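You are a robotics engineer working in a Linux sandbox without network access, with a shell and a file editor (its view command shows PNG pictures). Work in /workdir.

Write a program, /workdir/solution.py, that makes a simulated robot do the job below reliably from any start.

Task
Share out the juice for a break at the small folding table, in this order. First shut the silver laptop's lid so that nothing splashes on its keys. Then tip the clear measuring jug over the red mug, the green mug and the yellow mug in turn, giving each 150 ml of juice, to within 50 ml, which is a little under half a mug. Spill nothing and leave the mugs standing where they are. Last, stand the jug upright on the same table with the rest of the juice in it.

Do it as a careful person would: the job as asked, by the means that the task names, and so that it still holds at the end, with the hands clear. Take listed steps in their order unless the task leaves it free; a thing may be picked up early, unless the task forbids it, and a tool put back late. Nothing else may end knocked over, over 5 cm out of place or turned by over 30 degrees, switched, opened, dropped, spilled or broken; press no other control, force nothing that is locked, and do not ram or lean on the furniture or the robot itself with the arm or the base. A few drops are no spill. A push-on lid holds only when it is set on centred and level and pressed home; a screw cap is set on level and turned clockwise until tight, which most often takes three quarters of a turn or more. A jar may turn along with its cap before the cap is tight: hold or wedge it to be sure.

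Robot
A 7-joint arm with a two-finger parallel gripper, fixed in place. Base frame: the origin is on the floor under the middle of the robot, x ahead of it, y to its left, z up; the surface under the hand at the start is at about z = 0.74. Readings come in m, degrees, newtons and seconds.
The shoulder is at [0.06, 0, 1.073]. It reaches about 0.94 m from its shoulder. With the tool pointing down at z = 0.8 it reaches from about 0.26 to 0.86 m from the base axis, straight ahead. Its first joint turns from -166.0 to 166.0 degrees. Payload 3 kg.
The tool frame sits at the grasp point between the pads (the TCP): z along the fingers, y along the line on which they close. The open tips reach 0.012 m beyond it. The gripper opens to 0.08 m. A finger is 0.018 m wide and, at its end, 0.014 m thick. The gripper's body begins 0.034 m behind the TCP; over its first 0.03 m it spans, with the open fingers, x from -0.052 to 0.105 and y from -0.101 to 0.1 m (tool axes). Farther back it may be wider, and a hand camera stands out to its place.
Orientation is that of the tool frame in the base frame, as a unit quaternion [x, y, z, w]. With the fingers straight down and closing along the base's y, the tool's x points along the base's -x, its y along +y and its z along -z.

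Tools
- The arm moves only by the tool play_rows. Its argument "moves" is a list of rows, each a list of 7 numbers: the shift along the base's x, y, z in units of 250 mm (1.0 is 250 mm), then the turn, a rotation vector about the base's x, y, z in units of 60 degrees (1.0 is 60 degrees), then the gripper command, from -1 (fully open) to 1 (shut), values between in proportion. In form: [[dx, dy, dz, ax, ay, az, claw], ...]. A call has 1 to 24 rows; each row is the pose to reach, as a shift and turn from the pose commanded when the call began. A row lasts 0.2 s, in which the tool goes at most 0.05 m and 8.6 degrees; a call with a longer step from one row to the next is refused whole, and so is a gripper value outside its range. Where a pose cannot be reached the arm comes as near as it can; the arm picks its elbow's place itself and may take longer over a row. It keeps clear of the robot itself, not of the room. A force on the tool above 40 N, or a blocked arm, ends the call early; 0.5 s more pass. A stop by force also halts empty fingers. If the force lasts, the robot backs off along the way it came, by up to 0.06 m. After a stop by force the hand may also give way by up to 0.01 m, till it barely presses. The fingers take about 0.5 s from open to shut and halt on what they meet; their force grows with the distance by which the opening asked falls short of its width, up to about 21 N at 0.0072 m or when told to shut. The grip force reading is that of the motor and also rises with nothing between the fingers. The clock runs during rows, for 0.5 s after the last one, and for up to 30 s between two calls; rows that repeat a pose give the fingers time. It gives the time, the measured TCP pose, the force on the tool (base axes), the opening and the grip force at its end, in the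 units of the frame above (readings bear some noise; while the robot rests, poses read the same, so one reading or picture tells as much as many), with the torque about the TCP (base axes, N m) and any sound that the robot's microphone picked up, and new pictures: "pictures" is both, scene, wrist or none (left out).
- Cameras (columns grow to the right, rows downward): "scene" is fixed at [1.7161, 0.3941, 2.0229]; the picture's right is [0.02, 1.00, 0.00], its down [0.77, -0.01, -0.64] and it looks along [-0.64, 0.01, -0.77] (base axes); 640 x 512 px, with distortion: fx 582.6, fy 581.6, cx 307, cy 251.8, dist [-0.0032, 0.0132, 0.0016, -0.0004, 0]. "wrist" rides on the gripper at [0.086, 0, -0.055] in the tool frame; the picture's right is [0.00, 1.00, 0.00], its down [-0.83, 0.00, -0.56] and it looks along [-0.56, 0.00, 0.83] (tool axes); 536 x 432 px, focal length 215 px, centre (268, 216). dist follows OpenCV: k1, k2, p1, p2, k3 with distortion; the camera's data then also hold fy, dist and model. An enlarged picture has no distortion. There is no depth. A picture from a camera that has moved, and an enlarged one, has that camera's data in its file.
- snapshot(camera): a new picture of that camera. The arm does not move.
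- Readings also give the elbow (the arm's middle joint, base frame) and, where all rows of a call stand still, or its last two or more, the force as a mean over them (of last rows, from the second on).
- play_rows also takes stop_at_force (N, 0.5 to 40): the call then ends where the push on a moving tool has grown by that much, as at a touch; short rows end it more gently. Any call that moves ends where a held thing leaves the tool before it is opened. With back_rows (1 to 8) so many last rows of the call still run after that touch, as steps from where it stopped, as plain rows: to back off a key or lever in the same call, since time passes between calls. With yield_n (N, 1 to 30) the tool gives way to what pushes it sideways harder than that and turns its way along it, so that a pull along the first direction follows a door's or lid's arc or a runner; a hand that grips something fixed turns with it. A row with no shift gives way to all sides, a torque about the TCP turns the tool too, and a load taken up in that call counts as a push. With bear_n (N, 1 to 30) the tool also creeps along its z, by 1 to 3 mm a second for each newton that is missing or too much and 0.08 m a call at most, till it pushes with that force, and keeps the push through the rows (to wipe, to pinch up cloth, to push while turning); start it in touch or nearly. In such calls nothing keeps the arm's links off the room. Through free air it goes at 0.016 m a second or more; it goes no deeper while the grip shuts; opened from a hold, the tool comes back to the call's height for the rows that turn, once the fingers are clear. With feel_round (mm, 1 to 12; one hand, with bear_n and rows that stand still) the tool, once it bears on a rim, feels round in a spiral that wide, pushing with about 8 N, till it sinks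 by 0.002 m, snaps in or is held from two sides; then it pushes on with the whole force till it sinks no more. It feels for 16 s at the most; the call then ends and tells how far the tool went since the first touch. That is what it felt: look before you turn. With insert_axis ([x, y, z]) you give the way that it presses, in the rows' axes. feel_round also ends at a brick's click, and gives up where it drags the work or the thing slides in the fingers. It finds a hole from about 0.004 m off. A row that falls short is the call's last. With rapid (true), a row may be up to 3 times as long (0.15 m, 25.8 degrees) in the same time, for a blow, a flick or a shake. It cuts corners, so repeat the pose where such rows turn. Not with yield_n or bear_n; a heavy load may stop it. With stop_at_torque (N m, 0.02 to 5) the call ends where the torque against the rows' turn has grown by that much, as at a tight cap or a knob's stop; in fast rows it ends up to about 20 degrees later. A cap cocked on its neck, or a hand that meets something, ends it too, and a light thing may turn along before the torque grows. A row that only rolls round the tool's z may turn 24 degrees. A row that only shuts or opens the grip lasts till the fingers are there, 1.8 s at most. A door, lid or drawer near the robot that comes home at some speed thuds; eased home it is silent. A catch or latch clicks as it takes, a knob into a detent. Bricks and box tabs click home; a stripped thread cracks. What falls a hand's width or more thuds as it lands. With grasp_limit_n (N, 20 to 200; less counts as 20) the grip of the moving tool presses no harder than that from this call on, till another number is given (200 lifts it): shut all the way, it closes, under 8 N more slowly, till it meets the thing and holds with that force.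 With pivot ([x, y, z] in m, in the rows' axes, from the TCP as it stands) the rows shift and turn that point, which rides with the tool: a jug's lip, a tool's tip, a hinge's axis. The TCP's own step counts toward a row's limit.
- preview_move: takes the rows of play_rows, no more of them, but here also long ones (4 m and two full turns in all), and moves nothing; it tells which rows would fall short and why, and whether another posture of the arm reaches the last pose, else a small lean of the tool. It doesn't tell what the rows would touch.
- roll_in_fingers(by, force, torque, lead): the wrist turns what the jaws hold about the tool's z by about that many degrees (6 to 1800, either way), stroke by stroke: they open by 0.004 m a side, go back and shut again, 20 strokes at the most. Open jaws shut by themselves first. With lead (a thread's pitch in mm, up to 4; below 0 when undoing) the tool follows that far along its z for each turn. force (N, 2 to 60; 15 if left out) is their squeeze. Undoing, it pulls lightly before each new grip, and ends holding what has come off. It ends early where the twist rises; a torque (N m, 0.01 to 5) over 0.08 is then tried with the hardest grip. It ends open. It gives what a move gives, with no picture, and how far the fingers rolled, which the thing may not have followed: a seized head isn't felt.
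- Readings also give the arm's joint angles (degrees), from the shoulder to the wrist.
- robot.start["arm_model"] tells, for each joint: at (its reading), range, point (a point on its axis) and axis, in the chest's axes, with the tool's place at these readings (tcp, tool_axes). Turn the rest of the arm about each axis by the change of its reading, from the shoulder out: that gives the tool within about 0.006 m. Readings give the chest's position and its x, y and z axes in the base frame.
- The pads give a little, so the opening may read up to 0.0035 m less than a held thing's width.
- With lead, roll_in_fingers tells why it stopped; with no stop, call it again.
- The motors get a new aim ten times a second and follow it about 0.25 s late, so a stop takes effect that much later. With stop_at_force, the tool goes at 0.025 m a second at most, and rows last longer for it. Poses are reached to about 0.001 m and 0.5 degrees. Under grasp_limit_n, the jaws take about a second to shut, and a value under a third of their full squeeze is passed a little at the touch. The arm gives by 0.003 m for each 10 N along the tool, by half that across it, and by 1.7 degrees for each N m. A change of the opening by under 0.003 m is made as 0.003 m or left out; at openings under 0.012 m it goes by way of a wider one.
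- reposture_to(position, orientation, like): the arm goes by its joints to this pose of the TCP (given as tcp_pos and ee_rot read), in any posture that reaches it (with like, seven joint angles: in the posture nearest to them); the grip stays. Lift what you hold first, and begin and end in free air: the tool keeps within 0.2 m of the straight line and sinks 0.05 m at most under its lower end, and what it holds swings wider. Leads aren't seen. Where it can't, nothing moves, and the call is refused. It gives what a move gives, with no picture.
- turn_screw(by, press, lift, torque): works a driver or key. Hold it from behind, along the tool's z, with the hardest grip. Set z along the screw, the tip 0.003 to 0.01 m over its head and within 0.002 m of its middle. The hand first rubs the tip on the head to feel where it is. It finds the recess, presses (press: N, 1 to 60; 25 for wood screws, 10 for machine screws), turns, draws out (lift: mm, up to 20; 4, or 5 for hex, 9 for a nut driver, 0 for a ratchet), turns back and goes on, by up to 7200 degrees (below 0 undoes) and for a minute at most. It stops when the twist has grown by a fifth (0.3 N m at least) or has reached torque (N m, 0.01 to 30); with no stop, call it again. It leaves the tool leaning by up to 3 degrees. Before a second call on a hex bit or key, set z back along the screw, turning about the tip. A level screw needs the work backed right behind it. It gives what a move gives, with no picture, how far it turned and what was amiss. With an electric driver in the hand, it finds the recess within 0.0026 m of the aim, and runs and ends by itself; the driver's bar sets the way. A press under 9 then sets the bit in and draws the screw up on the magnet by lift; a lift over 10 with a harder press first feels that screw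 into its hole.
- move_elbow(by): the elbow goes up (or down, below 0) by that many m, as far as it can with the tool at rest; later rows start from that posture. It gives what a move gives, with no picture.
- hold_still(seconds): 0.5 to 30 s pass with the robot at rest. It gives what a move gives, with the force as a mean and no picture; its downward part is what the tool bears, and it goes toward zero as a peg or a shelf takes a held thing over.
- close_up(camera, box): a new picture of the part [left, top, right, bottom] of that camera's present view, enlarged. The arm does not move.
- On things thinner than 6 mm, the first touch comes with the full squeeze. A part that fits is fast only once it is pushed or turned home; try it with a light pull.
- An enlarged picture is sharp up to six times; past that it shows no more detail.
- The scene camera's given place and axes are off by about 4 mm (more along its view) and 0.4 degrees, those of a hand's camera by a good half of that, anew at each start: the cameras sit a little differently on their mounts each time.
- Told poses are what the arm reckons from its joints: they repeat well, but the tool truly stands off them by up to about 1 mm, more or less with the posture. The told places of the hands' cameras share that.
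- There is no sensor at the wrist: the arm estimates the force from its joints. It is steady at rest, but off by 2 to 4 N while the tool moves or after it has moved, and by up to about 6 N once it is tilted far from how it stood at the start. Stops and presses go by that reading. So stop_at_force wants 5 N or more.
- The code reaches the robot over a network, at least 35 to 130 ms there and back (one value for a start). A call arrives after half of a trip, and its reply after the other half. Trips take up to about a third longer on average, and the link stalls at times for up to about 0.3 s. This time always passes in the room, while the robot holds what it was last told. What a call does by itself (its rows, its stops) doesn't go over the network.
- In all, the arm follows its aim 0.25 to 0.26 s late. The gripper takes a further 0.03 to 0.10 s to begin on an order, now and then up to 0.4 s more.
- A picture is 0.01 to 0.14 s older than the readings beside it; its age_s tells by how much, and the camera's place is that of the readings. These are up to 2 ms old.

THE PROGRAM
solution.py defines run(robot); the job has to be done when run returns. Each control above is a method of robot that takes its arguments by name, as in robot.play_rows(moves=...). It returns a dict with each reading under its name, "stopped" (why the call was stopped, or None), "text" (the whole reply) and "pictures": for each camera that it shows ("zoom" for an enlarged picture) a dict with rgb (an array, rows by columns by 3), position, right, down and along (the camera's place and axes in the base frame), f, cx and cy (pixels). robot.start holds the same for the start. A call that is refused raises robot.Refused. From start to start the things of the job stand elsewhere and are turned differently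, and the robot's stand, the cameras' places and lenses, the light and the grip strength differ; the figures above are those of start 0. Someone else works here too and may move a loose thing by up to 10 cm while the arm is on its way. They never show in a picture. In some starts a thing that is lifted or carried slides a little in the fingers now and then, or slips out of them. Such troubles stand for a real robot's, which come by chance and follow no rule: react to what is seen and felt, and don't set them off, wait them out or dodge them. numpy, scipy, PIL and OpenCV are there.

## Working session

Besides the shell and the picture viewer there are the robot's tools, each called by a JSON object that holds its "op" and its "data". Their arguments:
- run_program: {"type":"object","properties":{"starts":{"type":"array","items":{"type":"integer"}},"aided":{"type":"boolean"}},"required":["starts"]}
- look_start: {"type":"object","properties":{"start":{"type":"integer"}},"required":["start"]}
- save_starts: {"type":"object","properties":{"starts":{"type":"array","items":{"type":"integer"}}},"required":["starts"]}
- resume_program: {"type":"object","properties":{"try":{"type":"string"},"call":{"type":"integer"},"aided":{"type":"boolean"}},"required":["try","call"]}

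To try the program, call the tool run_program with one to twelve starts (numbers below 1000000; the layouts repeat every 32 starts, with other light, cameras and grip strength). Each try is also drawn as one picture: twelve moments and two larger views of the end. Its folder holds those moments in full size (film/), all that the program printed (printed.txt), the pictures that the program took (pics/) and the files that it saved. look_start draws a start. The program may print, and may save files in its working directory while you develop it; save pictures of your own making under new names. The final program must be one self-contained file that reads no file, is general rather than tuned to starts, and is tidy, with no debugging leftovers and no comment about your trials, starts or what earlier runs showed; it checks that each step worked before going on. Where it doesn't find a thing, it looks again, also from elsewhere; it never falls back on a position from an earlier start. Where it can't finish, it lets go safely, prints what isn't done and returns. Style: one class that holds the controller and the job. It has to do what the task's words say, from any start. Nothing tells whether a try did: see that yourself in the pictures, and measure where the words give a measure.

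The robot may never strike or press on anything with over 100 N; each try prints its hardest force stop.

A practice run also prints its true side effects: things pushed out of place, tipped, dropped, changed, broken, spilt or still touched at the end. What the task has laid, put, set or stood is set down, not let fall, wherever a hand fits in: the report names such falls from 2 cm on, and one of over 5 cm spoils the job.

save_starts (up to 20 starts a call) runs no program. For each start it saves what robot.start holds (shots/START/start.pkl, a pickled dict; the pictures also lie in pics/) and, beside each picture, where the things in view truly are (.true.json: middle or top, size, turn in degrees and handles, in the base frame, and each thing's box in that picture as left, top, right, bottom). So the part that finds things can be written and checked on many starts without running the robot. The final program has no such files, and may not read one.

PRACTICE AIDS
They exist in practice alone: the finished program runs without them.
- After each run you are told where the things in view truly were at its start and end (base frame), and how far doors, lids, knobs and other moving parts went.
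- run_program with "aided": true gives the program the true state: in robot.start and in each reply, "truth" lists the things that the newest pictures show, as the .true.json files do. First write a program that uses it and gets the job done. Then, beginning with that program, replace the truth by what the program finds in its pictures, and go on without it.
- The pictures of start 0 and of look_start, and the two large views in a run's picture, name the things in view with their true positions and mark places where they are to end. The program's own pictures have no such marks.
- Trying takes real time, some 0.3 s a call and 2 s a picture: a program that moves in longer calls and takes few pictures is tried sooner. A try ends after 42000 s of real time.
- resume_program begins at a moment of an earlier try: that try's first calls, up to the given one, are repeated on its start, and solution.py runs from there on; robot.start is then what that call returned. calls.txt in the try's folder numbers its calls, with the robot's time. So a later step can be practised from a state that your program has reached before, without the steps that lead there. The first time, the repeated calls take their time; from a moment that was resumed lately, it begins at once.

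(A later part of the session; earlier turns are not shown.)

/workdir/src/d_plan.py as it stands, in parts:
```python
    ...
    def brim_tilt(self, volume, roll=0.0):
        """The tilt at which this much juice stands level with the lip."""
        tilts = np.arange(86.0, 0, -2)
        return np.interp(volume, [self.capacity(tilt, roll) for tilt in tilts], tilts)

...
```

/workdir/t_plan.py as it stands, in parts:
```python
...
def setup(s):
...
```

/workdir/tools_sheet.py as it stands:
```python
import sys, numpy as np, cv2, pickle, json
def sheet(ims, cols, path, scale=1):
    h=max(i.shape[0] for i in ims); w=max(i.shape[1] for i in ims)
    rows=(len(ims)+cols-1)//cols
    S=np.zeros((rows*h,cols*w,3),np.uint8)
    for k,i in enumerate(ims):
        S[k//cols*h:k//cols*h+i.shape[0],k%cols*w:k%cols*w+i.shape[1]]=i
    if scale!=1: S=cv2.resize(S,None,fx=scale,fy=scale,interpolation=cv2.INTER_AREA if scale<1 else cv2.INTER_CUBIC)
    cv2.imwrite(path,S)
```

```bash
cd /workdir && cat dev.py t4.py t10.py lib.py t_plan.py; nproc; free -g; ls runs; cat runs/011_start0/log.txt | head -100
```

```text
# ---- development logging (not part of the final program)
import time as _time, pickle as _pickle
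_log=open('log.txt','w')
def LOG(*a):
    print(*a,file=_log,flush=True)
class _Spy:
    def __init__(s,robot):
        s._r=robot; s.start=robot.start; s.Refused=robot.Refused; s.T={}; s.n=0; s.clock=0; s.note(robot.start)
    def note(s,o):
        s.clock=o.get('clock',s.clock)
        mugs=[t for t in o.get('truth',[]) if t['name']=='mug']
        for t in o.get('truth',[]):
            n=t['name']
            if n in('mug','measuring jug'):
                a=np.radians(t['yaw']); f=np.r_[t['centre'][:2],t['foot_top_z'][0]]-(.015 if n!='mug' else .019)*heading(a)
                if n=='mug':
                    if len(mugs)==3: n=MUGS[[m is t for m in mugs].index(True)]
                    elif all(m in s.T for m in MUGS): n=min(MUGS,key=lambda m:np.linalg.norm(s.T[m][0]-f))
                    else: continue
                else: n='jug'
                if n in s.T and np.linalg.norm(s.T[n][0]-f)>.004 and (n!='jug' or max(f[2],s.T[n][0][2])<.7415): LOG(f'  !! MOVED {n} {s.T[n][0].round(3)} -> {f.round(3)} yaw {np.degrees(s.T[n][1]):.0f}->{t["yaw"]} at call {s.n} t={s.clock} tcp {s.tcp}')
                s.T[n]=(f,a,t)
            elif n=='laptop lid':
                if n in s.T and np.linalg.norm(np.array(s.T[n]['pivot'])-t['pivot'])>.004: LOG('  !! MOVED laptop',s.T[n]['pivot'],t['pivot'],s.n)
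                s.T[n]=t
        s.tcp=o.get('tcp_pos',getattr(s,'tcp',None))
    def __getattr__(s,name):
        f=getattr(s._r,name)
        def g(**kw):
            s.n+=1; o=f(**kw); s.note(o)
            if name=='play_rows' and len(kw['moves'])==24 and 'jug' in s.T and s.T['jug'][2]['tilt']>25: LOG('  tilted',s.n,s.clock,s.T['jug'][2]['tilt'],o['wrist_force'],o['grip_width'])
            if o.get('stopped'): LOG('  STOP',s.n,o['stopped'],o.get('wrist_force'))
            if 'would fall short' in o: LOG('  short',s.n,o['would fall short'][:150])
            for l in o.get('text','').split('\n'):
                if l.startswith('heard'): LOG('  ',s.n,l)
            return o
        return g
def _fmt(v):
    if isinstance(v,dict): return 'pic'
    if isinstance(v,(tuple,list)): return '('+', '.join(_fmt(x) for x in v)+')'
    if isinstance(v,np.ndarray): return str(v.round(4).tolist()) if v.size<=6 else f'arr{v.shape}'
    if isinstance(v,(float,np.floating)): return f'{v:.4f}'
    return 'fn' if callable(v) else str(v)
def _err(J,n):
    T=J.robot.T
    if n not in T or n not in J.places: return ''
    h=J.handles.get(n)
    return f' ERR {n} {((J.places[n]-T[n][0])*1e3).round(1).tolist()} handle {"-" if h is None else round(np.degrees(wrap(h-T[n][1])),1)}'
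def _hold(J,h):
    if h is None: return 'None'
    p=np.linalg.inv(h)[:3,3]; j=J.measured_pose()@h; t=J.robot.T.get('jug')
    c=place(j,np.array([[.015,0,.0725]]))[0]
    up=j[2,:3]
    return f'tcp_in_jug {(p*1e3).round(1).tolist()} up_in_jug {np.degrees(up[:2]).round(2).tolist()}'+(f' centre_err {((c-t[2]["centre"])*1e3).round(1).tolist()} true tilt {t[2]["tilt"]} yawerr {np.degrees(wrap(bearing(j[:3,0])-t[1])):.1f}' if t else '')
def _trace(name):
    f=getattr(JuiceRound,name)
    def g(J,*a,**k):
        t0=_time.process_time(); r=f(J,*a,**k); x=''
        if name=='measure_mug': x=_err(J,a[0])
        if name=='measure_jug': x=_err(J,'jug')+f' juice {J.juice}'
        if name=='survey': x=f' table {J.table:.4f}'+_err(J,'jug')
        if name=='check_hold': x=' '+_hold(J,J.hold)+f" w {J.reading['grip_width']}"
        if name=='fit_held_jug': x=' '+_hold(J,np.linalg.inv(J.measured_pose())@r[0])
        if name=='jug_is_there': x=f' juice {J.juice:.0f}'
        if name=='serve': x=f' served {J.served} juice {J.juice:.0f} bias {J.tilt_bias:.2f}'
        if name=='pour': x=f' juice {J.juice:.0f} bias {J.tilt_bias:.2f} real {_time.ctime()[11:19]}'
        if name=='stand_jug': x=_err(J,'jug')
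        if name=='grip': x=f" w {J.reading['grip_width']} F {J.reading['wrist_force']}"
        if name in('refine_laptops',) and 'laptop lid' in J.robot.T:
            t=J.robot.T['laptop lid']; d=np.array(t['handles'][0])-t['pivot']
            x=f' ERR {((r[0][:2]-t["pivot"][:2])*1e3).round(1).tolist()} yaw {np.degrees(wrap(r[0][2]-bearing(d))):.1f} angle {np.degrees(r[0][3]):.1f}/{t["now"]}'
        LOG(f'[{J.robot.n} {J.robot.clock}] {name}{_fmt(a)[:110]} -> {_fmt(r)}{x} ({_time.process_time()-t0:.1f}s)'); return r
    setattr(JuiceRound,name,g)
for _n in 'survey measure_mug fit_mug mug_content measure_jug fit_standing_jug fit_jug_handle refine_laptops shut_laptop jug_is_there check_hold fit_held_jug grip pick_up_jug pour serve stand_jug'.split(): _trace(_n)
def run(robot):
    import traceback
    t0=_time.time(); LOG('real start',_time.ctime())
    J=JuiceRound(_Spy(robot)); LOG('mount',J.mount_error.round(4),'gains',J.gains)
    try: J.run()
    except Exception: LOG(traceback.format_exc()); print('CRASH',traceback.format_exc()[-300:])
    LOG('real',_time.time()-t0,_time.ctime())
from t_plan import *
from lib import load_pic
from tools_sheet import sheet
import glob
def pic(J,run,n):
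    calls=[int(l.split()[0]) for l in open(f'runs/{run}/calls.txt') if l.split()[-1] in('snapshot','close_up')]
    b=sorted(f for f in glob.glob(f'runs/{run}/pics/*.png') if '/000_' not in f)[calls.index(n)][:-4]
    return J.developed(load_pic(b),'scene' if b.endswith('scene') else 'wrist')
def bgr(p): return np.clip(p['colour'][...,::-1]*255,0,255).astype('u1').copy()
def dots(im,px,c=(255,0,0)):
    for u,v in px.reshape(-1,2):
        if abs(u)<2000 and abs(v)<2000: cv2.circle(im,(int(round(u)),int(round(v))),0,c,-1)
    return im
if __name__=='__main__':
    J=setup(0); ims=[]
    for n in (38,41,57,129,134,138):
        p=pic(J,'010_start0',n); im=bgr(p)
        if n<130: dots(im,project(p,J.juice_body(shift(J.places['jug']),.08)))
        m=J.colour_mask(p,'juice'); c=np.clip(J.colourfulness(p,'juice'),0,1)
        ims+=[im,(np.dstack([c,c,np.maximum(c,m)])*255).astype('u1')]
    sheet(ims,4,'v/a.png',.85)
def tool(J,p):
    h=J.hand_camera; T=np.eye(4); T[:3,:3]=Rotation.from_matrix(camera_axes(p).T@np.linalg.inv(camera_axes(h).T)).as_matrix(); T[:3,3]=p['position']-T[:3,:3]@h['position']; return T
from t4 import *
import re
for s,run in((0,'011_start0'),(1,'011_start1')):
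    J=setup(s); ims=[]; L=open(f'runs/{run}/log.txt').read()
    for n in map(int,re.findall(r'\[(\d+) [\d.]+\] fit_held_jug',L)):
        p=pic(J,run,n); T=tool(J,p); side=np.sign(project(p,T[:3,3]+.05*T[:3,1])[0]-268)
        m=J.colour_mask(p,'juice')[130:330]; side=1 if m[:,300:].sum()>m[:,:236].sum() else -1
        for sd in(1,-1):
            hold=J.sagged(np.linalg.inv(shift([.08,0,.116])@hand_down(sd*np.pi/2)))
            if np.sign(hold[1,3])==side: break
        j,sup=J.fit_held_jug(p,T@hold,np.array([.08,0,.116])); J.table=j[2,3]
        f=J.fit_standing_jug([p],j[:3,3]); print(run,n,round(sup,2),f and (((f[0]-j[:3,3]-f[1]*j[:3,2])*1e3).round(1)[:2],round(f[1],4),round(jug_volume(f[1]))))
    print(re.findall(r'mug_content.*-> ([\d.]+)',L))
    if s==0:
      J.table=.74
      for n,m in((60,'red'),(71,'red'),(84,'green'),(94,'green'),(107,'yellow'),(117,'yellow')):
        p=pic(J,run,n); f=J.fit_mug(m,p,J.places[m]); v=J.mug_content(p,f); z=np.interp(v,mug_volume(np.linspace(.008,.095)),np.linspace(.008,.095))
        k=2; im=cv2.resize(bgr(p),None,fx=k,fy=k,interpolation=cv2.INTER_CUBIC)
        for u,w in (project(p,f+z*UP+mug_bore(z)*ROUND[::2])+.5)*k-.5: cv2.circle(im,(int(round(u)),int(round(w))),2,(255,0,0),-1)
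        u,w=(project(p,f+.07*UP)*k).astype(int); ims.append(im[max(0,w-300):w+300,max(0,u-300):u+300])
      sheet(ims,3,'v/a.png')
import numpy as np, cv2, pickle
from scipy.spatial.transform import Rotation as Rot
def rv(v): return Rot.from_rotvec(v).as_matrix()
def unit(v): v=np.asarray(v,float); return v/np.linalg.norm(v)
def frame(z,x):
    z=unit(z); x=np.asarray(x,float); x=unit(x-z*(x@z)); return np.c_[x,np.cross(z,x),z]
def hdir(a): return np.array([np.cos(a),np.sin(a),0.])
UP=np.array([0,0,1.])
class Arm:
    def __init__(s,start):
        m=start['arm_model']; A=np.array(start['chest axes']).T; c=np.array(start['chest position'])
        s.q0=np.radians(m['at']); s.lim=np.radians(m['range'])
        s.pt=np.array(m['point'])@A.T+c; ax=np.array(m['axis'])@A.T; s.ax=ax/np.linalg.norm(ax,axis=1)[:,None]
        s.tcp=A@m['tcp']+c; s.R=Rot.from_matrix(A@np.array(m['tool_axes']).T).as_matrix()
    def fk(s,q):
        Rs=Rot.from_rotvec(s.ax*(q-s.q0)[:,None]).as_matrix()
        R=np.eye(3); t=np.zeros(3); P=[];A=[]
        for i in range(7):
            P.append(R@s.pt[i]+t); A.append(R@s.ax[i])
            t=t+R@(s.pt[i]-Rs[i]@s.pt[i]); R=R@Rs[i]
        return R@s.tcp+t,R@s.R,np.array(P),np.array(A)
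    def ik(s,p,R,q,n=60):
        q=q.copy()
        for _ in range(n):
            t,T,P,A=s.fk(q); e=np.r_[p-t,0.3*Rot.from_matrix(R@T.T).as_rotvec()]
            if np.linalg.norm(e)<3e-4: return q,True
            J=np.r_[np.cross(A,t-P).T,0.3*A.T]
            d=J.T@np.linalg.solve(J@J.T+1e-3*np.eye(6),e); d*=min(1,0.4/np.abs(d).max())
            q=np.clip(q+d,s.lim[:,0]+.03,s.lim[:,1]-.03)
        return q,False
class Dev:
    def __init__(s,robot):
        s.r=robot; s.o=robot.start; s.arm=Arm(robot.start) if 'arm_model' in robot.start else None
        s.sync(); s.claw=-1
    def sync(s): s.p,s.R=s.pose()
    def pose(s): return np.array(s.o['tcp_pos']),Rot.from_quat(s.o['ee_rot']).as_matrix()
    def q(s): return np.radians(s.o['joint angles'])
    def follow(s,poses,**kw):
        for i in range(0,len(poses),24):
            ch=poses[i:i+24]
            rows=[[*((p-s.p)/.25),*(Rot.from_matrix(R@s.R.T).as_rotvec(degrees=True)/60),s.claw] for p,R in ch]
            s.o=s.r.play_rows(moves=[[float(x) for x in r] for r in rows],**kw)
            if s.o['stopped']: print('STOP',s.o['stopped']); s.sync(); assert kw.get('stop_at_force'); return False
            s.p,s.R=ch[-1]
        return True
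    def move(s,p=None,R=None,v=.04,w=7,**kw):
        p=s.p if p is None else np.array(p,float); R=s.R if R is None else R
        d=Rot.from_matrix(R@s.R.T).as_rotvec(); n=int(max(1,np.ceil(np.linalg.norm(p-s.p)/v),np.ceil(np.degrees(np.linalg.norm(d))/w)))
        return s.follow([(s.p+(p-s.p)*k/n,rv(d*k/n)@s.R) for k in range(1,n+1)],**kw)
    def grip(s,c,**kw):
        s.claw=c; s.follow([(s.p,s.R)]*4,**kw)
    def repost(s,p,R,like=None):
        kw={} if like is None else dict(like=[float(x) for x in np.degrees(like)])
        s.o=s.r.reposture_to(position=[float(x) for x in p],orientation=[float(x) for x in Rot.from_matrix(R).as_quat()],**kw); s.p,s.R=np.array(p,float),R
        if s.o['stopped']: print('STOP',s.o['stopped']); s.sync()
    def zoom(s,cam,pic,P,r):
        c=np.array(P)-pic['position']; z=c@pic['along']
        u=pic['cx']+pic['f']*(c@pic['right'])/z; v=pic['cy']+pic['f']*(c@pic['down'])/z; r=r*pic['f']/z
        H,W=pic['rgb'].shape[:2]
        s.v=s.r.close_up(camera=cam,box=[int(max(0,u-r)),int(max(0,v-r)),int(min(W,u+r)),int(min(H,v+r))])
        return s.v['pictures']['zoom']
    def snap(s,cam):
        s.v=s.r.snapshot(camera=cam); return s.v['pictures'][cam]
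    def show(s,tag=''):
        o=s.o; print(tag,'t',o['clock'],'p',o['tcp_pos'],'F',o['wrist_force'],'T',o['wrist_torque'],'w',o['grip_width'],'g',o['grasp_force'],'q',o['joint angles'])
def thing(o,name,k=0): return [t for t in o['truth'] if t['name']==name][k]
CAMP=np.array([.086,0,-.055]); CAMR=np.array([[0,1,0],[-.8261,0,-.5636],[-.5636,0,.8261]]).T
def cam_pose(pos,look,down):
    a=unit(np.array(look)-pos); d=np.array(down,float); d=unit(d-a*(d@a)); C=np.c_[np.cross(d,a),d,a]
    R=Rot.from_matrix(C@CAMR.T).as_matrix(); return pos-R@CAMP,R
def load_pic(base):
    import json
    d=json.load(open(base+'.json')); d={k:(np.array(v) if isinstance(v,list) else v) for k,v in d.items()}
    d['rgb']=cv2.imread(base+'.png')[:,:,::-1].copy(); return d
def proj(pic,P):
    c=np.asarray(P)-pic['position']; z=c@pic['along']
    return np.stack([pic['cx']+pic['f']*(c@pic['right'])/z,pic['cy']+pic.get('fy',pic['f'])*(c@pic['down'])/z],-1)
def ray(pic,uv):
    uv=np.asarray(uv,float)
    return pic['along']+((uv[...,0]-pic['cx'])/pic['f'])[...,None]*pic['right']+((uv[...,1]-pic['cy'])/pic.get('fy',pic['f']))[...,None]*pic['down']
import pickle, json, time, sys
import build; src=build.source()
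exec(src)
class R: pass
def setup(s):
    r=R(); r.start=pickle.load(open(f'shots/{s}/start.pkl','rb')); J=JuiceRound(r)
    T=json.load(open(f'shots/{s}/pics/000_scene.true.json'))['things']; names=iter(MUGS)
    for t in T:
        if t['name'] in('mug','measuring jug'):
            n='jug' if t['name']!='mug' else next(names); a=np.radians(t['yaw'])
            J.places[n]=np.r_[t['centre'][:2],.74]-(.015 if n=='jug' else .019)*heading(a); J.handles[n]=a
        if t['name']=='laptop lid':
            for sg in(1,-1): J.on_table.append(np.array(t['pivot'])+sg*.155*np.array(t['axis']))
    J.juice=650; return J
if __name__=='__main__':
  for s in map(int,sys.argv[1:]) if sys.argv[1:] else range(32):
    J=setup(s); t0=time.time(); G,c=J.grasp_options()
    paths=np.stack([shift(.1*UP)@G,G,shift(.125*UP)@G],1); e=J.effort(paths); k=(c+e).argmin()
    jug=shift(J.places['jug'])@turn(UP,J.handles['jug']); J.hold=J.sagged(np.linalg.inv(G[k])@jug); o=''; v=650
    for m in MUGS:
        way,roll,P,gap,own=J.pour_options(J.hold,m,v,v-150); v-=150; own=own+J.strain(P,J.posture_for(P[:,0]))+J.trespass(P); i=own.argmin()
        o+=f' | {np.hypot(*(J.places[m]-J.shoulder)[:2]):.2f} w{np.degrees(wrap(way[i]-bearing(J.places[m]-J.shoulder))):.0f} r{np.degrees(roll[i]):.0f} g{gap[i]*1e3:.0f} c{own[i]:.1f} n{np.isfinite(own).sum()}'
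    print(s,k,np.round(c+e).tolist(),o,f'{time.time()-t0:.0f}s')
2
               total        used        free      shared  buff/cache   available
Mem:               3           0           3           0           0           3
Swap:              0           0           0
003_start0
003_start1
003_start5
004_start1
005_start0
006_start0
007_start0
008_start0
009_start0
010_start0
011_start0
011_start1
real start Wed Dec 30 13:58:51 2026
mount [-0.001   0.0004 -0.0064] gains {'scene': array([0.89755352, 0.973466  , 1.16468254]), 'wrist': array([0.91706539, 0.97292724, 1.13412229])}
[4 5.3] refine_laptops(arr(200, 4), (pic, pic), ((2, 0.0060, 30), (1, 0.0020, 1))) -> ([0.7979, 0.585, 4.6383, 0.6621], 0.7895) ERR [-10.1, -3.0] yaw -0.1 angle 37.9/37.5 (3.9s)
[7 18.5] fit_mug(red, pic, [0.5241, 0.5359, 0.74]) -> [0.529, 0.5346, 0.7403] (0.2s)
[7 18.5] mug_content(pic, [0.529, 0.5346, 0.7403]) -> 0.0000 (0.0s)
[7 18.5] measure_mug(red, [0.5241, 0.5359, 0.74]) -> True ERR red [0.9, -1.4, 0.0] handle 1.0 (0.2s)
[10 21.6] fit_mug(green, pic, [0.5481, 0.2319, 0.74]) -> [0.5509, 0.2348, 0.7402] (0.1s)
[10 21.6] mug_content(pic, [0.5509, 0.2348, 0.7402]) -> 0.0000 (0.0s)
[10 21.6] measure_mug(green, [0.5481, 0.2319, 0.74]) -> True ERR green [0.9, 0.1, 0.0] handle 0.0 (0.2s)
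[13 24.1] fit_mug(yellow, pic, [0.3721, 0.3599, 0.74]) -> [0.3912, 0.3602, 0.7397] (0.2s)
[13 24.1] mug_content(pic, [0.3912, 0.3602, 0.7397]) -> 0.0000 (0.0s)
[13 24.1] measure_mug(yellow, [0.3721, 0.3599, 0.74]) -> True ERR yellow [-0.7, -1.1, 0.0] handle -1.0 (0.2s)
[13 24.1] survey() -> None table 0.7402 ERR jug [-3.6, -1.1, 0.2] handle - (10.9s)
[19 30.4] refine_laptops(arr(80, 4), (pic, pic), ((3, 0.0080, 20), (1, 0.0020, 5), (0, 0.0007, 1))) -> ([0.8103, 0.5866, 4.6318, 0.6378], 0.7509) ERR [2.3, -1.4] yaw -0.5 angle 36.5/37.5 (5.3s)
[32 52.6] refine_laptops(arr(80, 4), (pic, pic), ((3, 0.0080, 20), (1, 0.0020, 5), (0, 0.0007, 1))) -> ([0.8085, 0.5875, 4.6442, 0.0008], 0.7863) ERR [1.5, 0.5] yaw -0.1 angle 0.0/-0.0 (5.0s)
[32 52.6] shut_laptop() -> None (10.7s)
[35 62.5] fit_standing_jug((pic), [0.2641, 0.5719, 0.7402]) -> ([0.2729, 0.5732, 0.7402], 0.0709) (0.1s)
[38 65.7] fit_standing_jug((pic), [0.2729, 0.5732, 0.7402]) -> ([0.2687, 0.5729, 0.7402], 0.0749) (0.0s)
[38 65.7] fit_standing_jug((pic, pic), [0.2687, 0.5729, 0.7402]) -> ([0.2693, 0.5723, 0.7402], 0.0763) (0.1s)
[38 65.7] fit_jug_handle((pic, pic), [0.2693, 0.5723, 0.7402]) -> ([0.2678, 0.5718, 0.7402], 4.7449, 0.1707) (3.7s)
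[38 65.7] measure_jug([0.2641, 0.5719, 0.7402]) -> True ERR jug [0.1, -1.2, 0.2] handle 0.9 juice 598.3515218827272 (4.0s)
[41 77.0] fit_standing_jug((pic), [0.2678, 0.5718, 0.7402]) -> ([0.2691, 0.5737, 0.7402], 0.0754) (0.0s)
[41 77.0] jug_is_there() -> True juice 594 (0.1s)
[43 78.3] fit_standing_jug((pic), [0.2678, 0.5718, 0.7402]) -> ([0.2687, 0.572, 0.7402], 0.0782) (0.0s)
[43 78.3] jug_is_there() -> True juice 605 (0.1s)
[45 82.9] grip(1.0000) -> None w 0.0485 F [-1.9, 3.8, -0.3] (0.0s)
[47 86.7] fit_held_jug(pic, arr(4, 4), [0.0799, 0.0003, 0.1154]) -> (arr(4, 4), 0.6522) tcp_in_jug [78.5, -0.8, 117.8] up_in_jug [3.84, 0.52] centre_err [1.3, -0.3, 0.0] true tilt 4 yawerr 0.3 (2.8s)
[47 86.7] check_hold() -> True tcp_in_jug [78.5, -0.8, 117.8] up_in_jug [3.84, 0.52] centre_err [1.3, -0.3, 0.0] true tilt 4 yawerr 0.3 w 0.0481 (2.8s)
[47 86.7] pick_up_jug() -> None (10.5s)
[50 92.5] fit_mug(red, pic, [0.529, 0.5346, 0.7402]) -> [0.5303, 0.5345, 0.7402] (0.2s)
[50 92.5] mug_content(pic, [0.5303, 0.5345, 0.7402]) -> 0.0000 (0.0s)
[50 92.5] measure_mug(red, [0.529, 0.5346, 0.7402]) -> True ERR red [2.2, -1.5, 0.2] handle 1.0 (0.2s)
[51 92.5] fit_held_jug(pic, arr(4, 4), [0.0785, -0.0008, 0.1178]) -> (arr(4, 4), 0.6641) tcp_in_jug [77.9, -0.2, 117.8] up_in_jug [0.68, -0.71] centre_err [-0.4, -1.0, -1.6] true tilt 0 yawerr -0.2 (2.4s)
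[51 92.5] check_hold() -> True tcp_in_jug [78.2, -0.6, 117.8] up_in_jug [0.42, -0.06] centre_err [0.3, -0.3, -1.3] true tilt 0 yawerr -0.2 w 0.0481 (2.4s)
  tilted 55 106.0 38 [-0.1, 1.4, -7.8] 0.0477
[57 111.0] pour(red, 150.0000) -> (52.5217, 0.0000) juice 605 bias 1.00 real 14:07:16 (0.5s)
[60 112.5] fit_mug(red, pic, [0.5303, 0.5345, 0.7402]) -> [0.5304, 0.5373, 0.74] (0.1s)
[60 112.5] mug_content(pic, [0.5304, 0.5373, 0.74]) -> 44.3704 (0.0s)
[60 112.5] measure_mug(red, [0.5303, 0.5345, 0.7402]) -> True ERR red [2.3, -1.6, 0.2] handle -2.0 (0.2s)
[61 112.5] fit_held_jug(pic, arr(4, 4), [0.0782, -0.0006, 0.1178]) -> (arr(4, 4), 0.6538) tcp_in_jug [78.2, -1.5, 117.7] up_in_jug [-0.58, 0.22] centre_err [1.9, -0.1, -0.1] true tilt 1 yawerr 0.2 (2.9s)
[61 112.5] check_hold() -> True tcp_in_jug [78.2, -1.0, 117.8] up_in_jug [-0.16, 0.13] centre_err [1.2, -0.4, -0.6] true tilt 1 yawerr 0.2 w 0.0477 (3.0s)
  tilted 66 131.4 41 [0.1, 1.4, -6.5] 0.0477
[68 136.0] pour(red, 105.6296) -> (56.9999, 0.0000) juice 560 bias 5.48 real 14:12:59 (0.5s)
[71 138.2] fit_mug(red, pic, [0.5304, 0.5373, 0.7402]) -> [0.5315, 0.5356, 0.7399] (0.1s)
[71 138.2] mug_content(pic, [0.5315, 0.5356, 0.7399]) -> 132.7181 (0.0s)
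[71 138.2] measure_mug(red, [0.5304, 0.5373, 0.7402]) -> True ERR red [1.7, -1.1, 0.2] handle 0.0 (0.2s)
[71 138.2] serve(red) -> None served {'red': 132.71812831561232, 'green': 0.0, 'yellow': 0.0} juice 472 bias 6.18 (7.2s)
[74 142.7] fit_mug(green, pic, [0.5509, 0.2348, 0.7402]) -> [0.5512, 0.2348, 0.7405] (0.1s)
[74 142.7] mug_content(pic, [0.5512, 0.2348, 0.7405]) -> 0.0000 (0.0s)
[74 142.7] measure_mug(green, [0.5509, 0.2348, 0.7402]) -> True ERR green [1.1, 0.2, 0.2] handle 0.0 (0.2s)
[75 142.7] fit_held_jug(pic, arr(4, 4), [0.0782, -0.001, 0.1178]) -> (arr(4, 4), 0.6727) tcp_in_jug [78.4, 0.8, 117.5] up_in_jug [0.03, 0.79] centre_err [0.3, -1.0, 0.5] true tilt 1 yawerr 0.4 (2.7s)
[75 142.7] check_hold() -> True tcp_in_jug [78.3, -0.3, 117.7] up_in_jug [0.08, 0.52] centre_err [-0.6, -1.7, 0.3] true tilt 1 yawerr 0.0 w 0.0477 (2.7s)
  tilted 79 158.2 44 [-3.5, 1.4, -2.4] 0.0477
[81 162.9] pour(green, 150.0000) -> (63.2489, 0.0000) juice 472 bias 6.18 real 14:17:23 (0.5s)
[84 164.3] fit_mug(green, pic, [0.5512, 0.2348, 0.7402]) -> [0.5538, 0.2347, 0.7402] (0.1s)
[84 164.3] mug_content(pic, [0.5538, 0.2347, 0.7402]) -> 102.6141 (0.0s)
[84 164.3] measure_mug(green, [0.5512, 0.2348, 0.7402]) -> True ERR green [1.7, 0.0, 0.2] handle 0.0 (0.2s)
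[85 164.3] fit_held_jug(pic, arr(4, 4), [0.0783, -0.0003, 0.1177]) -> (arr(4, 4), 0.6483) tcp_in_jug [78.3, 1.2, 118.4] up_in_jug [-1.02, -0.24] centre_err [0.8, -0.4, -0.2] true tilt 1 yawerr -0.2 (2.9s)
[85 164.3] check_hold() -> True tcp_in_jug [78.3, 0.3, 118.0] up_in_jug [-0.39, -0.09] centre_err [0.2, -1.0, -0.4] true tilt 1 yawerr 0.1 w 0.0477 (2.9s)
  tilted 89 178.4 49 [-2.3, 2.8, -2.8] 0.0477
[91 183.2] pour(green, 47.3859) -> (65.2896, 0.0000) juice 369 bias 8.22 real 14:20:29 (0.4s)
[94 184.8] fit_mug(green, pic, [0.5538, 0.2347, 0.7402]) -> [0.5552, 0.2349, 0.7402] (0.1s)
[94 184.8] mug_content(pic, [0.5552, 0.2349, 0.7402]) -> 188.1827 (0.0s)
[94 184.8] measure_mug(green, [0.5538, 0.2347, 0.7402]) -> True ERR green [1.2, 0.3, 0.2] handle 0.0 (0.2s)
[94 184.8] serve(green) -> None served {'red': 132.71812831561232, 'green': 188.1826629285223, 'yellow': 0.0} juice 284 bias 6.50 (7.2s)
[97 187.9] fit_mug(yellow, pic, [0.3912, 0.3602, 0.7402]) -> [0.3911, 0.3602, 0.7395] (0.1s)
[97 187.9] mug_content(pic, [0.3911, 0.3602, 0.7395]) -> 0.0000 (0.0s)
[97 187.9] measure_mug(yellow, [0.3912, 0.3602, 0.7402]) -> True ERR yellow [-0.8, -1.2, 0.2] handle -1.0 (0.2s)
[98 187.9] fit_held_jug(pic, arr(4, 4), [0.0783, 0.0003, 0.118]) -> (arr(4, 4), 0.7286) tcp_in_jug [78.2, -0.1, 117.9] up_in_jug [-1.23, -0.39] centre_err [0.8, -1.1, 0.2] true tilt 1 yawerr 0.1 (2.5s)
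[98 187.9] check_hold() -> True tcp_in_jug [78.2, 0.1, 117.9] up_in_jug [-0.53, -0.18] centre_err [0.4, -0.9, -0.6] true tilt 1 yawerr 0.1 w 0.0477 (2.5s)
  tilted 102 201.7 53 [-2.2, 1.8, -3.0] 0.0477
[104 206.6] pour(yellow, 150.0000) -> (73.1927, 0.0000) juice 284 bias 6.50 real 14:24:07 (0.4s)
[107 208.1] fit_mug(yellow, pic, [0.3911, 0.3602, 0.7402]) -> [0.3911, 0.3603, 0.7395] (0.1s)
[107 208.1] mug_content(pic, [0.3911, 0.3603, 0.7395]) -> 101.6791 (0.0s)
[107 208.1] measure_mug(yellow, [0.3911, 0.3602, 0.7402]) -> True ERR yellow [-0.9, -1.0, 0.2] handle -1.0 (0.2s)
[108 208.1] fit_held_jug(pic, arr(4, 4), [0.0782, 0.0001, 0.1179]) -> (arr(4, 4), 0.6637) tcp_in_jug [78.0, 0.1, 117.0] up_in_jug [0.36, -0.31] centre_err [-0.5, -0.6, 0.3] true tilt 1 yawerr -0.0 (2.6s)
[108 208.1] check_hold() -> True tcp_in_jug [78.1, 0.1, 117.6] up_in_jug [0.26, -0.08] centre_err [-0.4, -0.8, -0.2] true tilt 1 yawerr -0.0 w 0.0477 (2.6s)
  tilted 112 222.1 58 [-1.5, 1.0, -1.1] 0.0477
[114 227.2] pour(yellow, 48.3209) -> (76.0264, 0.0000) juice 182 bias 9.33 real 14:26:34 (0.4s)
[117 228.7] fit_mug(yellow, pic, [0.3911, 0.3603, 0.7402]) -> [0.3914, 0.3604, 0.7395] (0.1s)
[117 228.7] mug_content(pic, [0.3914, 0.3604, 0.7395]) -> 143.1478 (0.0s)
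[117 228.7] measure_mug(yellow, [0.3911, 0.3603, 0.7402]) -> True ERR yellow [-0.6, -1.0, 0.2] handle -1.0 (0.2s)
[117 228.7] serve(yellow) -> None served {'red': 132.71812831561232, 'green': 188.1826629285223, 'yellow': 143.14778990115758} juice 141 bias 9.76 (6.5s)
  STOP 121 stopped in row 9: the force on the tool changed by as much as was asked; the commanded pose now lies on the row's line, as far along as the tool got [-1.9, 0.2, -2.9]
[122 238.7] grip(-0.8500) -> None w 0.0736 F [-1.5, 2.1, -2.1] (0.0s)
[123 241.3] stand_jug() -> None ERR jug [-0.1, -0.9, 0.2] handle 1.0 (0.1s)
real 1691.8950729370117 Wed Dec 30 14:27:03 2026
```

```bash
cd /workdir && cat runs/011_start0/calls.txt | cut -c1-150 | head -140; ls runs/011_start0 runs/011_start0/pics
```

```text
1 3.1 s preview_move
2 5.3 s play_rows
3 5.5 s snapshot
4 5.7 s snapshot
5 15.0 s preview_move
6 18.5 s play_rows
7 18.6 s close_up
8 18.9 s preview_move
9 21.6 s play_rows
10 21.7 s close_up
11 22.0 s preview_move
12 24.1 s play_rows
13 24.2 s close_up
14 24.5 s preview_move
15 27.2 s play_rows
16 27.3 s snapshot
17 27.4 s preview_move
18 30.4 s play_rows
19 30.4 s snapshot
20 36.0 s preview_move
21 37.9 s play_rows
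22 39.1 s play_rows
23 43.5 s play_rows
24 44.4 s play_rows
25 45.4 s play_rows
26 47.4 s play_rows
27 47.5 s preview_move
28 50.5 s play_rows
29 50.5 s snapshot
30 50.6 s preview_move
31 52.6 s play_rows
32 52.7 s snapshot
33 57.8 s preview_move
34 62.5 s play_rows
35 62.6 s close_up
36 62.8 s preview_move
37 65.7 s play_rows
38 65.8 s close_up
39 73.2 s preview_move
40 77.0 s play_rows
41 77.1 s snapshot
42 78.3 s play_rows
43 78.3 s snapshot
44 81.7 s play_rows
45 82.9 s play_rows
46 86.7 s play_rows
47 86.7 s snapshot
48 89.6 s preview_move
49 92.5 s play_rows
50 92.5 s close_up
51 92.8 s snapshot
52 95.5 s preview_move
53 97.6 s play_rows
54 100.7 s play_rows
55 106.0 s play_rows
56 108.0 s play_rows
57 111.0 s play_rows
58 111.1 s preview_move
59 112.5 s play_rows
60 112.5 s close_up
61 112.8 s snapshot
62 116.1 s preview_move
63 119.5 s play_rows
64 122.8 s play_rows
65 126.0 s play_rows
66 131.4 s play_rows
67 132.6 s play_rows
68 136.0 s play_rows
69 136.1 s preview_move
70 138.2 s play_rows
71 138.3 s close_up
72 138.6 s preview_move
73 142.7 s play_rows
74 142.8 s close_up
75 143.0 s snapshot
76 146.1 s preview_move
77 149.4 s play_rows
78 152.8 s play_rows
79 158.2 s play_rows
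80 159.4 s play_rows
81 162.9 s play_rows
82 163.0 s preview_move
83 164.3 s play_rows
84 164.4 s close_up
85 164.7 s snapshot
86 167.9 s preview_move
87 169.4 s play_rows
88 173.1 s play_rows
89 178.4 s play_rows
90 179.6 s play_rows
91 183.2 s play_rows
92 183.3 s preview_move
93 184.8 s play_rows
94 184.9 s close_up
95 185.1 s preview_move
96 187.9 s play_rows
97 188.0 s close_up
98 188.2 s snapshot
99 191.0 s preview_move
100 192.3 s play_rows
101 196.3 s play_rows
102 201.7 s play_rows
103 202.9 s play_rows
104 206.6 s play_rows
105 206.7 s preview_move
106 208.1 s play_rows
107 208.2 s close_up
108 208.4 s snapshot
109 211.2 s preview_move
110 212.6 s play_rows
111 216.7 s play_rows
112 222.1 s play_rows
113 223.2 s play_rows
114 227.2 s play_rows
115 227.3 s preview_move
116 228.7 s play_rows
117 228.8 s close_up
118 229.0 s preview_move
119 232.6 s play_rows
120 235.2 s play_rows
121 237.6 s play_rows
122 238.7 s play_rows
123 241.3 s play_rows
runs/011_start0:
calls.txt
film
film.png
log.txt
pics
printed.txt
solution.py

runs/011_start0/pics:
000_scene.json
000_scene.png
000_wrist.json
000_wrist.png
004_wrist.json
004_wrist.png
005_scene.json
005_scene.png
009_zoom.json
009_zoom.png
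013_zoom.json
013_zoom.png
016_zoom.json
016_zoom.png
020_wrist.json
020_wrist.png
023_wrist.json
023_wrist.png
036_wrist.json
036_wrist.png
039_wrist.json
039_wrist.png
043_zoom.json
043_zoom.png
047_zoom.json
047_zoom.png
051_wrist.json
051_wrist.png
054_wrist.json
054_wrist.png
059_wrist.json
059_wrist.png
063_zoom.json
063_zoom.png
064_wrist.json
064_wrist.png
076_zoom.json
076_zoom.png
077_wrist.json
077_wrist.png
090_zoom.json
090_zoom.png
093_zoom.json
093_zoom.png
094_wrist.json
094_wrist.png
105_zoom.json
105_zoom.png
106_wrist.json
106_wrist.png
117_zoom.json
117_zoom.png
121_zoom.json
121_zoom.png
122_wrist.json
122_wrist.png
132_zoom.json
132_zoom.png
133_wrist.json
133_wrist.png
144_zoom.json
144_zoom.png
```

```bash
cd /workdir && time python t10.py && cat tools_sheet.py
```

```text
011_start0 47 0.65 (array([ 0.1, -0.7]), np.float64(0.0792), 624)
011_start0 51 0.65 (array([1.1, 0.2]), np.float64(0.079), 622)
011_start0 61 0.63 (array([0.5, 0.9]), np.float64(0.068), 524)
011_start0 75 0.66 (array([-1.3, -0.1]), np.float64(0.0605), 459)
011_start0 85 0.63 (array([-0.7, -0.4]), np.float64(0.043), 312)
011_start0 98 0.64 (array([-0.6, -0.1]), np.float64(0.0368), 262)
011_start0 108 0.63 (array([-0.8, -1.6]), np.float64(0.0204), 132)
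['0.0000', '0.0000', '0.0000', '0.0000', '44.3704', '132.7181', '0.0000', '102.6141', '188.1827', '0.0000', '101.6791', '143.1478']
011_start1 47 0.64 (array([-1.7,  1. ]), np.float64(0.0789), 622)
011_start1 51 0.64 (array([-0.4,  0.6]), np.float64(0.0795), 626)
011_start1 63 0.63 (array([-0.9,  1. ]), np.float64(0.0717), 557)
011_start1 78 0.69 (array([-0.6,  0.3]), np.float64(0.0596), 452)
011_start1 88 0.69 (array([-1.7, -1.3]), np.float64(0.0441), 321)
011_start1 101 0.69 (array([-0.4,  0.5]), np.float64(0.0367), 261)
011_start1 111 0.69 (array([1.6, 2.1]), np.float64(0.0211), 137)
['0.0000', '0.0000', '0.0000', '0.0000', '63.6348', '132.7181', '0.0000', '106.3579', '174.6879', '0.0000', '91.4157', '131.7720']
import sys, numpy as np, cv2, pickle, json
def sheet(ims, cols, path, scale=1):
    h=max(i.shape[0] for i in ims); w=max(i.shape[1] for i in ims)
    rows=(len(ims)+cols-1)//cols
    S=np.zeros((rows*h,cols*w,3),np.uint8)
    for k,i in enumerate(ims):
        S[k//cols*h:k//cols*h+i.shape[0],k%cols*w:k%cols*w+i.shape[1]]=i
    if scale!=1: S=cv2.resize(S,None,fx=scale,fy=scale,interpolation=cv2.INTER_AREA if scale<1 else cv2.INTER_CUBIC)
    cv2.imwrite(path,S)
real	0m38.685s
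user	0m38.273s
sys	0m0.421s
```

View /workdir/v/a.png

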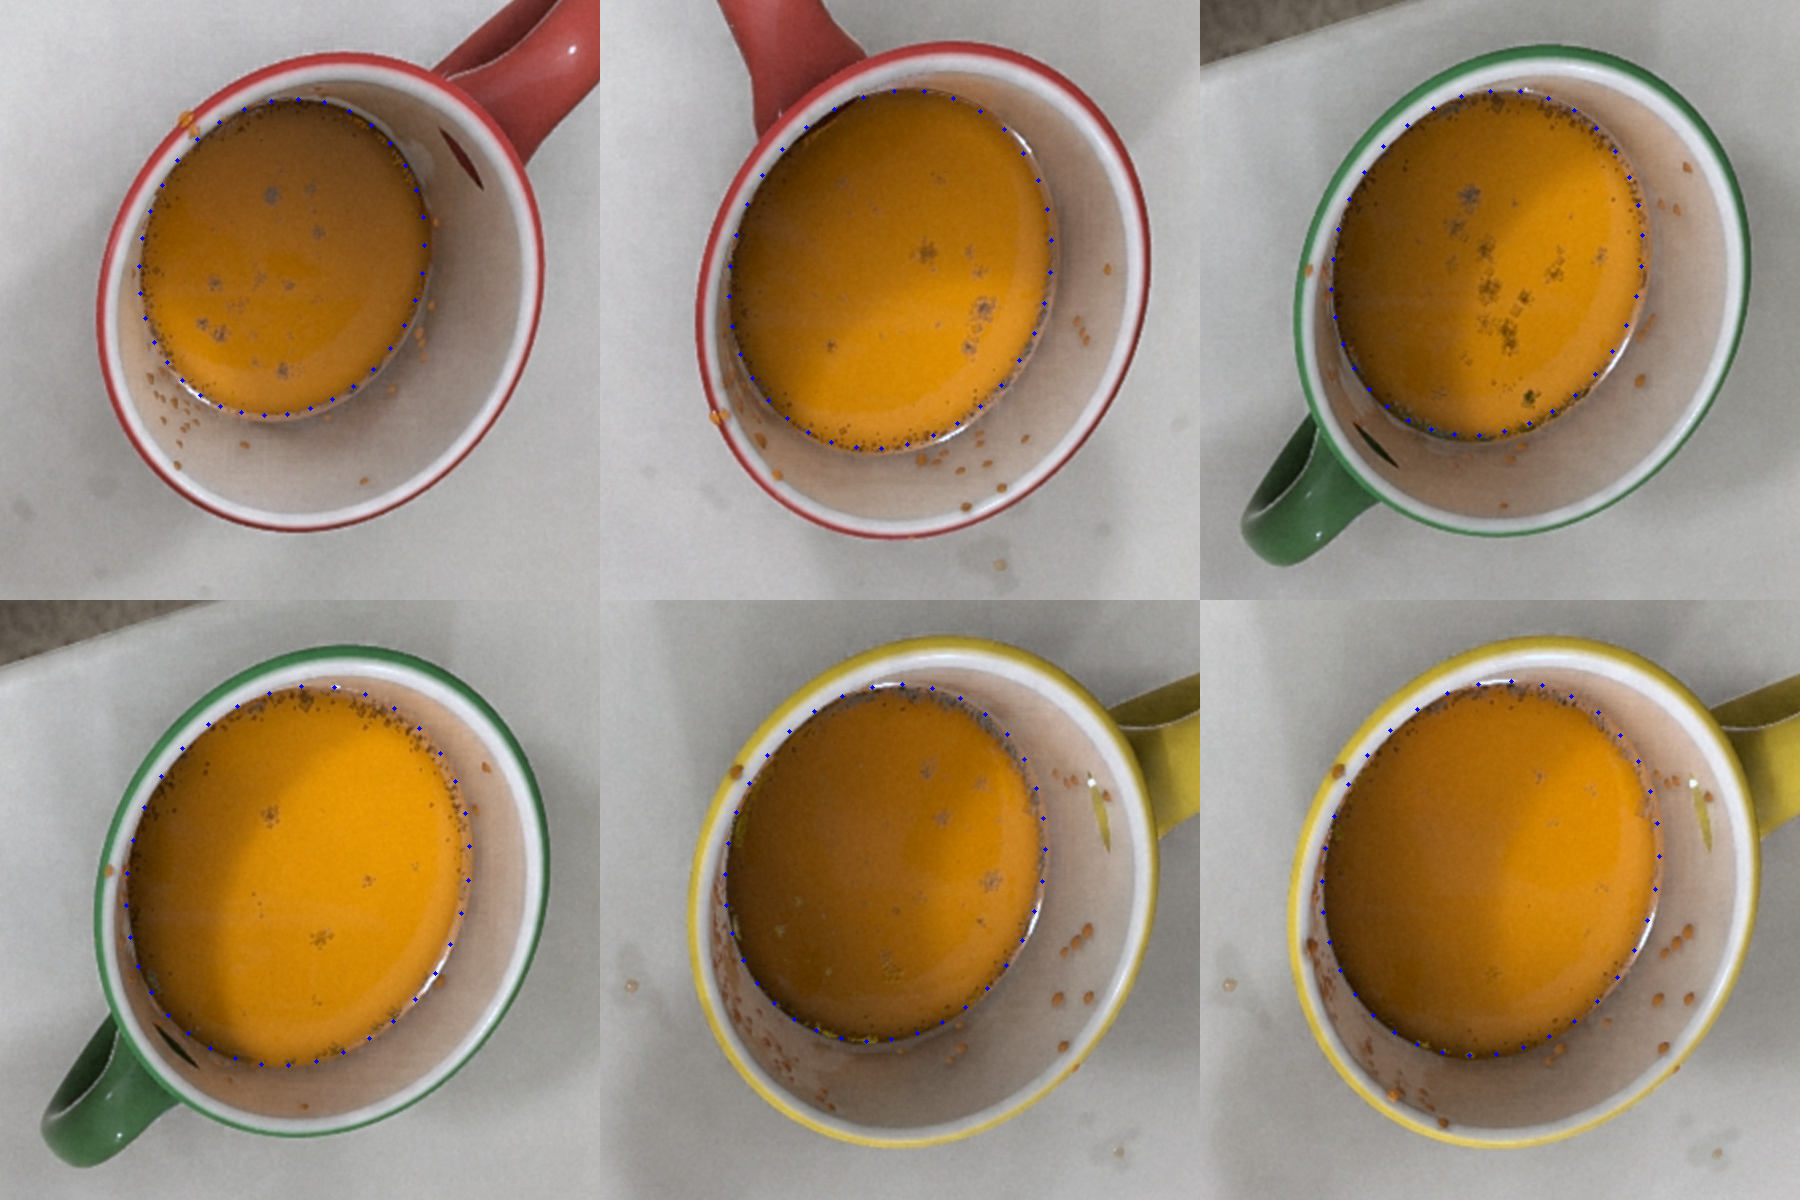

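```bash
cd /workdir && cat > t11.py <<'E'
from t4 import *
J=setup(0)
for run in ([(623,52.5,524),(524,57.0,459),(459,63.2,312),(312,65.3,262),(262,73.2,132)],[(624,52.55,557),(557,56.15,452),(452,62.4,321),(321,64.3,261),(261,72.0,137)]):
    for a,t,b in run: print(a,b,a-b,'brim',J.brim_tilt(a).round(1),J.brim_tilt(b).round(1),'bias',(t-J.brim_tilt(b)).round(1))
E
python t11.py; grep -E "tilted|hold\(\)|pour" runs/011_start1/log.txt | cut -c1-200; cat runs/011_start0/pics/*.true.json 2>/dev/null | head -5; python - <<'E'
import json
T=json.load(open('/workdir/shots/0/pics/000_scene.true.json'))
for t in T['things']: print({k:v for k,v in t.items() if k not in('box',)})
E
```

```text
623 524 99 brim 44.1 48.6 bias 3.9
524 459 65 brim 48.6 51.3 bias 5.7
459 312 147 brim 51.3 57.5 bias 5.7
312 262 50 brim 57.5 59.8 bias 5.5
262 132 130 brim 59.8 66.8 bias 6.4
624 557 67 brim 44.1 47.2 bias 5.4
557 452 105 brim 47.2 51.6 bias 4.5
452 321 131 brim 51.6 57.1 bias 5.3
321 261 60 brim 57.1 59.8 bias 4.5
261 137 124 brim 59.8 66.5 bias 5.5
[47 87.0] check_hold() -> True tcp_in_jug [79.5, -0.2, 115.4] up_in_jug [3.78, -0.15] centre_err [-2.1, 0.7, 1.6] true tilt 4 yawerr -0.2 w 0.0481 (2.9s)
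[51 94.8] check_hold() -> True tcp_in_jug [79.4, -0.1, 115.6] up_in_jug [-0.15, 0.26] centre_err [-0.5, -2.1, 1.5] true tilt 0 yawerr -0.1 w 0.0481 (2.5s)
  tilted 56 114.2 38 [1.9, 1.1, -7.3] 0.0481
[58 118.5] pour(red, 150.0000) -> (52.5520, 0.0000) juice 604 bias 1.00 real 14:07:32 (0.5s)
[63 125.5] check_hold() -> True tcp_in_jug [79.5, -0.1, 116.0] up_in_jug [0.1, 0.23] centre_err [-1.2, -1.3, 0.7] true tilt 0 yawerr -0.0 w 0.0479 (3.0s)
  tilted 68 144.8 42 [0.8, -0.3, -3.7] 0.0479
[70 149.3] pour(red, 86.3652) -> (56.1550, 0.0000) juice 540 bias 4.60 real 14:13:38 (0.5s)
[78 160.6] check_hold() -> True tcp_in_jug [79.4, -0.1, 116.2] up_in_jug [0.35, -0.1] centre_err [-1.5, 0.1, 0.9] true tilt 0 yawerr 0.1 w 0.0479 (2.6s)
  tilted 82 174.3 45 [1.3, 0.0, -2.8] 0.0479
[84 178.8] pour(green, 150.0000) -> (62.4066, 0.0000) juice 471 bias 5.31 real 14:19:04 (0.5s)
[88 180.2] check_hold() -> True tcp_in_jug [79.6, -0.0, 116.2] up_in_jug [0.16, 0.13] centre_err [-0.9, 0.9, 0.6] true tilt 0 yawerr 0.1 w 0.0479 (2.5s)
  tilted 92 194.1 49 [0.3, 0.5, -5.0] 0.0479
[94 198.9] pour(green, 43.6421) -> (64.2916, 0.0000) juice 365 bias 7.19 real 14:23:10 (0.4s)
[101 203.6] check_hold() -> True tcp_in_jug [79.2, 0.3, 116.0] up_in_jug [-0.05, 0.36] centre_err [-1.8, 0.9, 0.7] true tilt 0 yawerr 0.3 w 0.0479 (2.5s)
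  tilted 105 218.2 52 [1.6, 1.3, -1.2] 0.0479
[107 223.1] pour(yellow, 150.0000) -> (71.9924, 0.0000) juice 296 bias 6.09 real 14:26:56 (0.4s)
[111 224.5] check_hold() -> True tcp_in_jug [78.9, 0.4, 116.1] up_in_jug [-0.22, 0.12] centre_err [-0.3, 0.5, 1.1] true tilt 1 yawerr -0.0 w 0.0479 (2.3s)
  tilted 115 238.5 56 [2.1, 2.3, -2.5] 0.0479
[117 243.7] pour(yellow, 58.5843) -> (75.2541, 0.0000) juice 205 bias 9.35 real 14:29:24 (0.3s)
{'name': 'laptop lid', 'centre': [0.802, 0.505, 0.822], 'handles': [[0.796, 0.422, 0.886]], 'moves': 'turns', 'axis': [-1.0, 0.07, 0.0], 'pivot': [0.808, 0.588, 0.753], 'now': 37.5, 'shut_open': [0.0, 125.0]}
{'name': 'measuring jug', 'centre': [0.268, 0.558, 0.812], 'size': [0.173, 0.12, 0.145], 'yaw': -89.0, 'tilt': 0, 'foot_top_z': [0.74, 0.885], 'handles': [[0.27, 0.478, 0.82]]}
{'name': 'mug', 'centre': [0.542, 0.523, 0.787], 'size': [0.116, 0.078, 0.095], 'yaw': -43.0, 'tilt': 0, 'foot_top_z': [0.74, 0.835], 'handles': [[0.581, 0.486, 0.795]]}
{'name': 'mug', 'centre': [0.566, 0.245, 0.787], 'size': [0.116, 0.078, 0.095], 'yaw': 33.0, 'tilt': 0, 'foot_top_z': [0.74, 0.835], 'handles': [[0.611, 0.274, 0.795]]}
{'name': 'mug', 'centre': [0.373, 0.362, 0.787], 'size': [0.116, 0.078, 0.095], 'yaw': 178.0, 'tilt': 0, 'foot_top_z': [0.74, 0.835], 'handles': [[0.32, 0.364, 0.795]]}
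{'name': 'small folding table', 'top': [0.74, 0.44, 0.74], 'size': [1.02, 0.48], 'yaw': -180.0}
```

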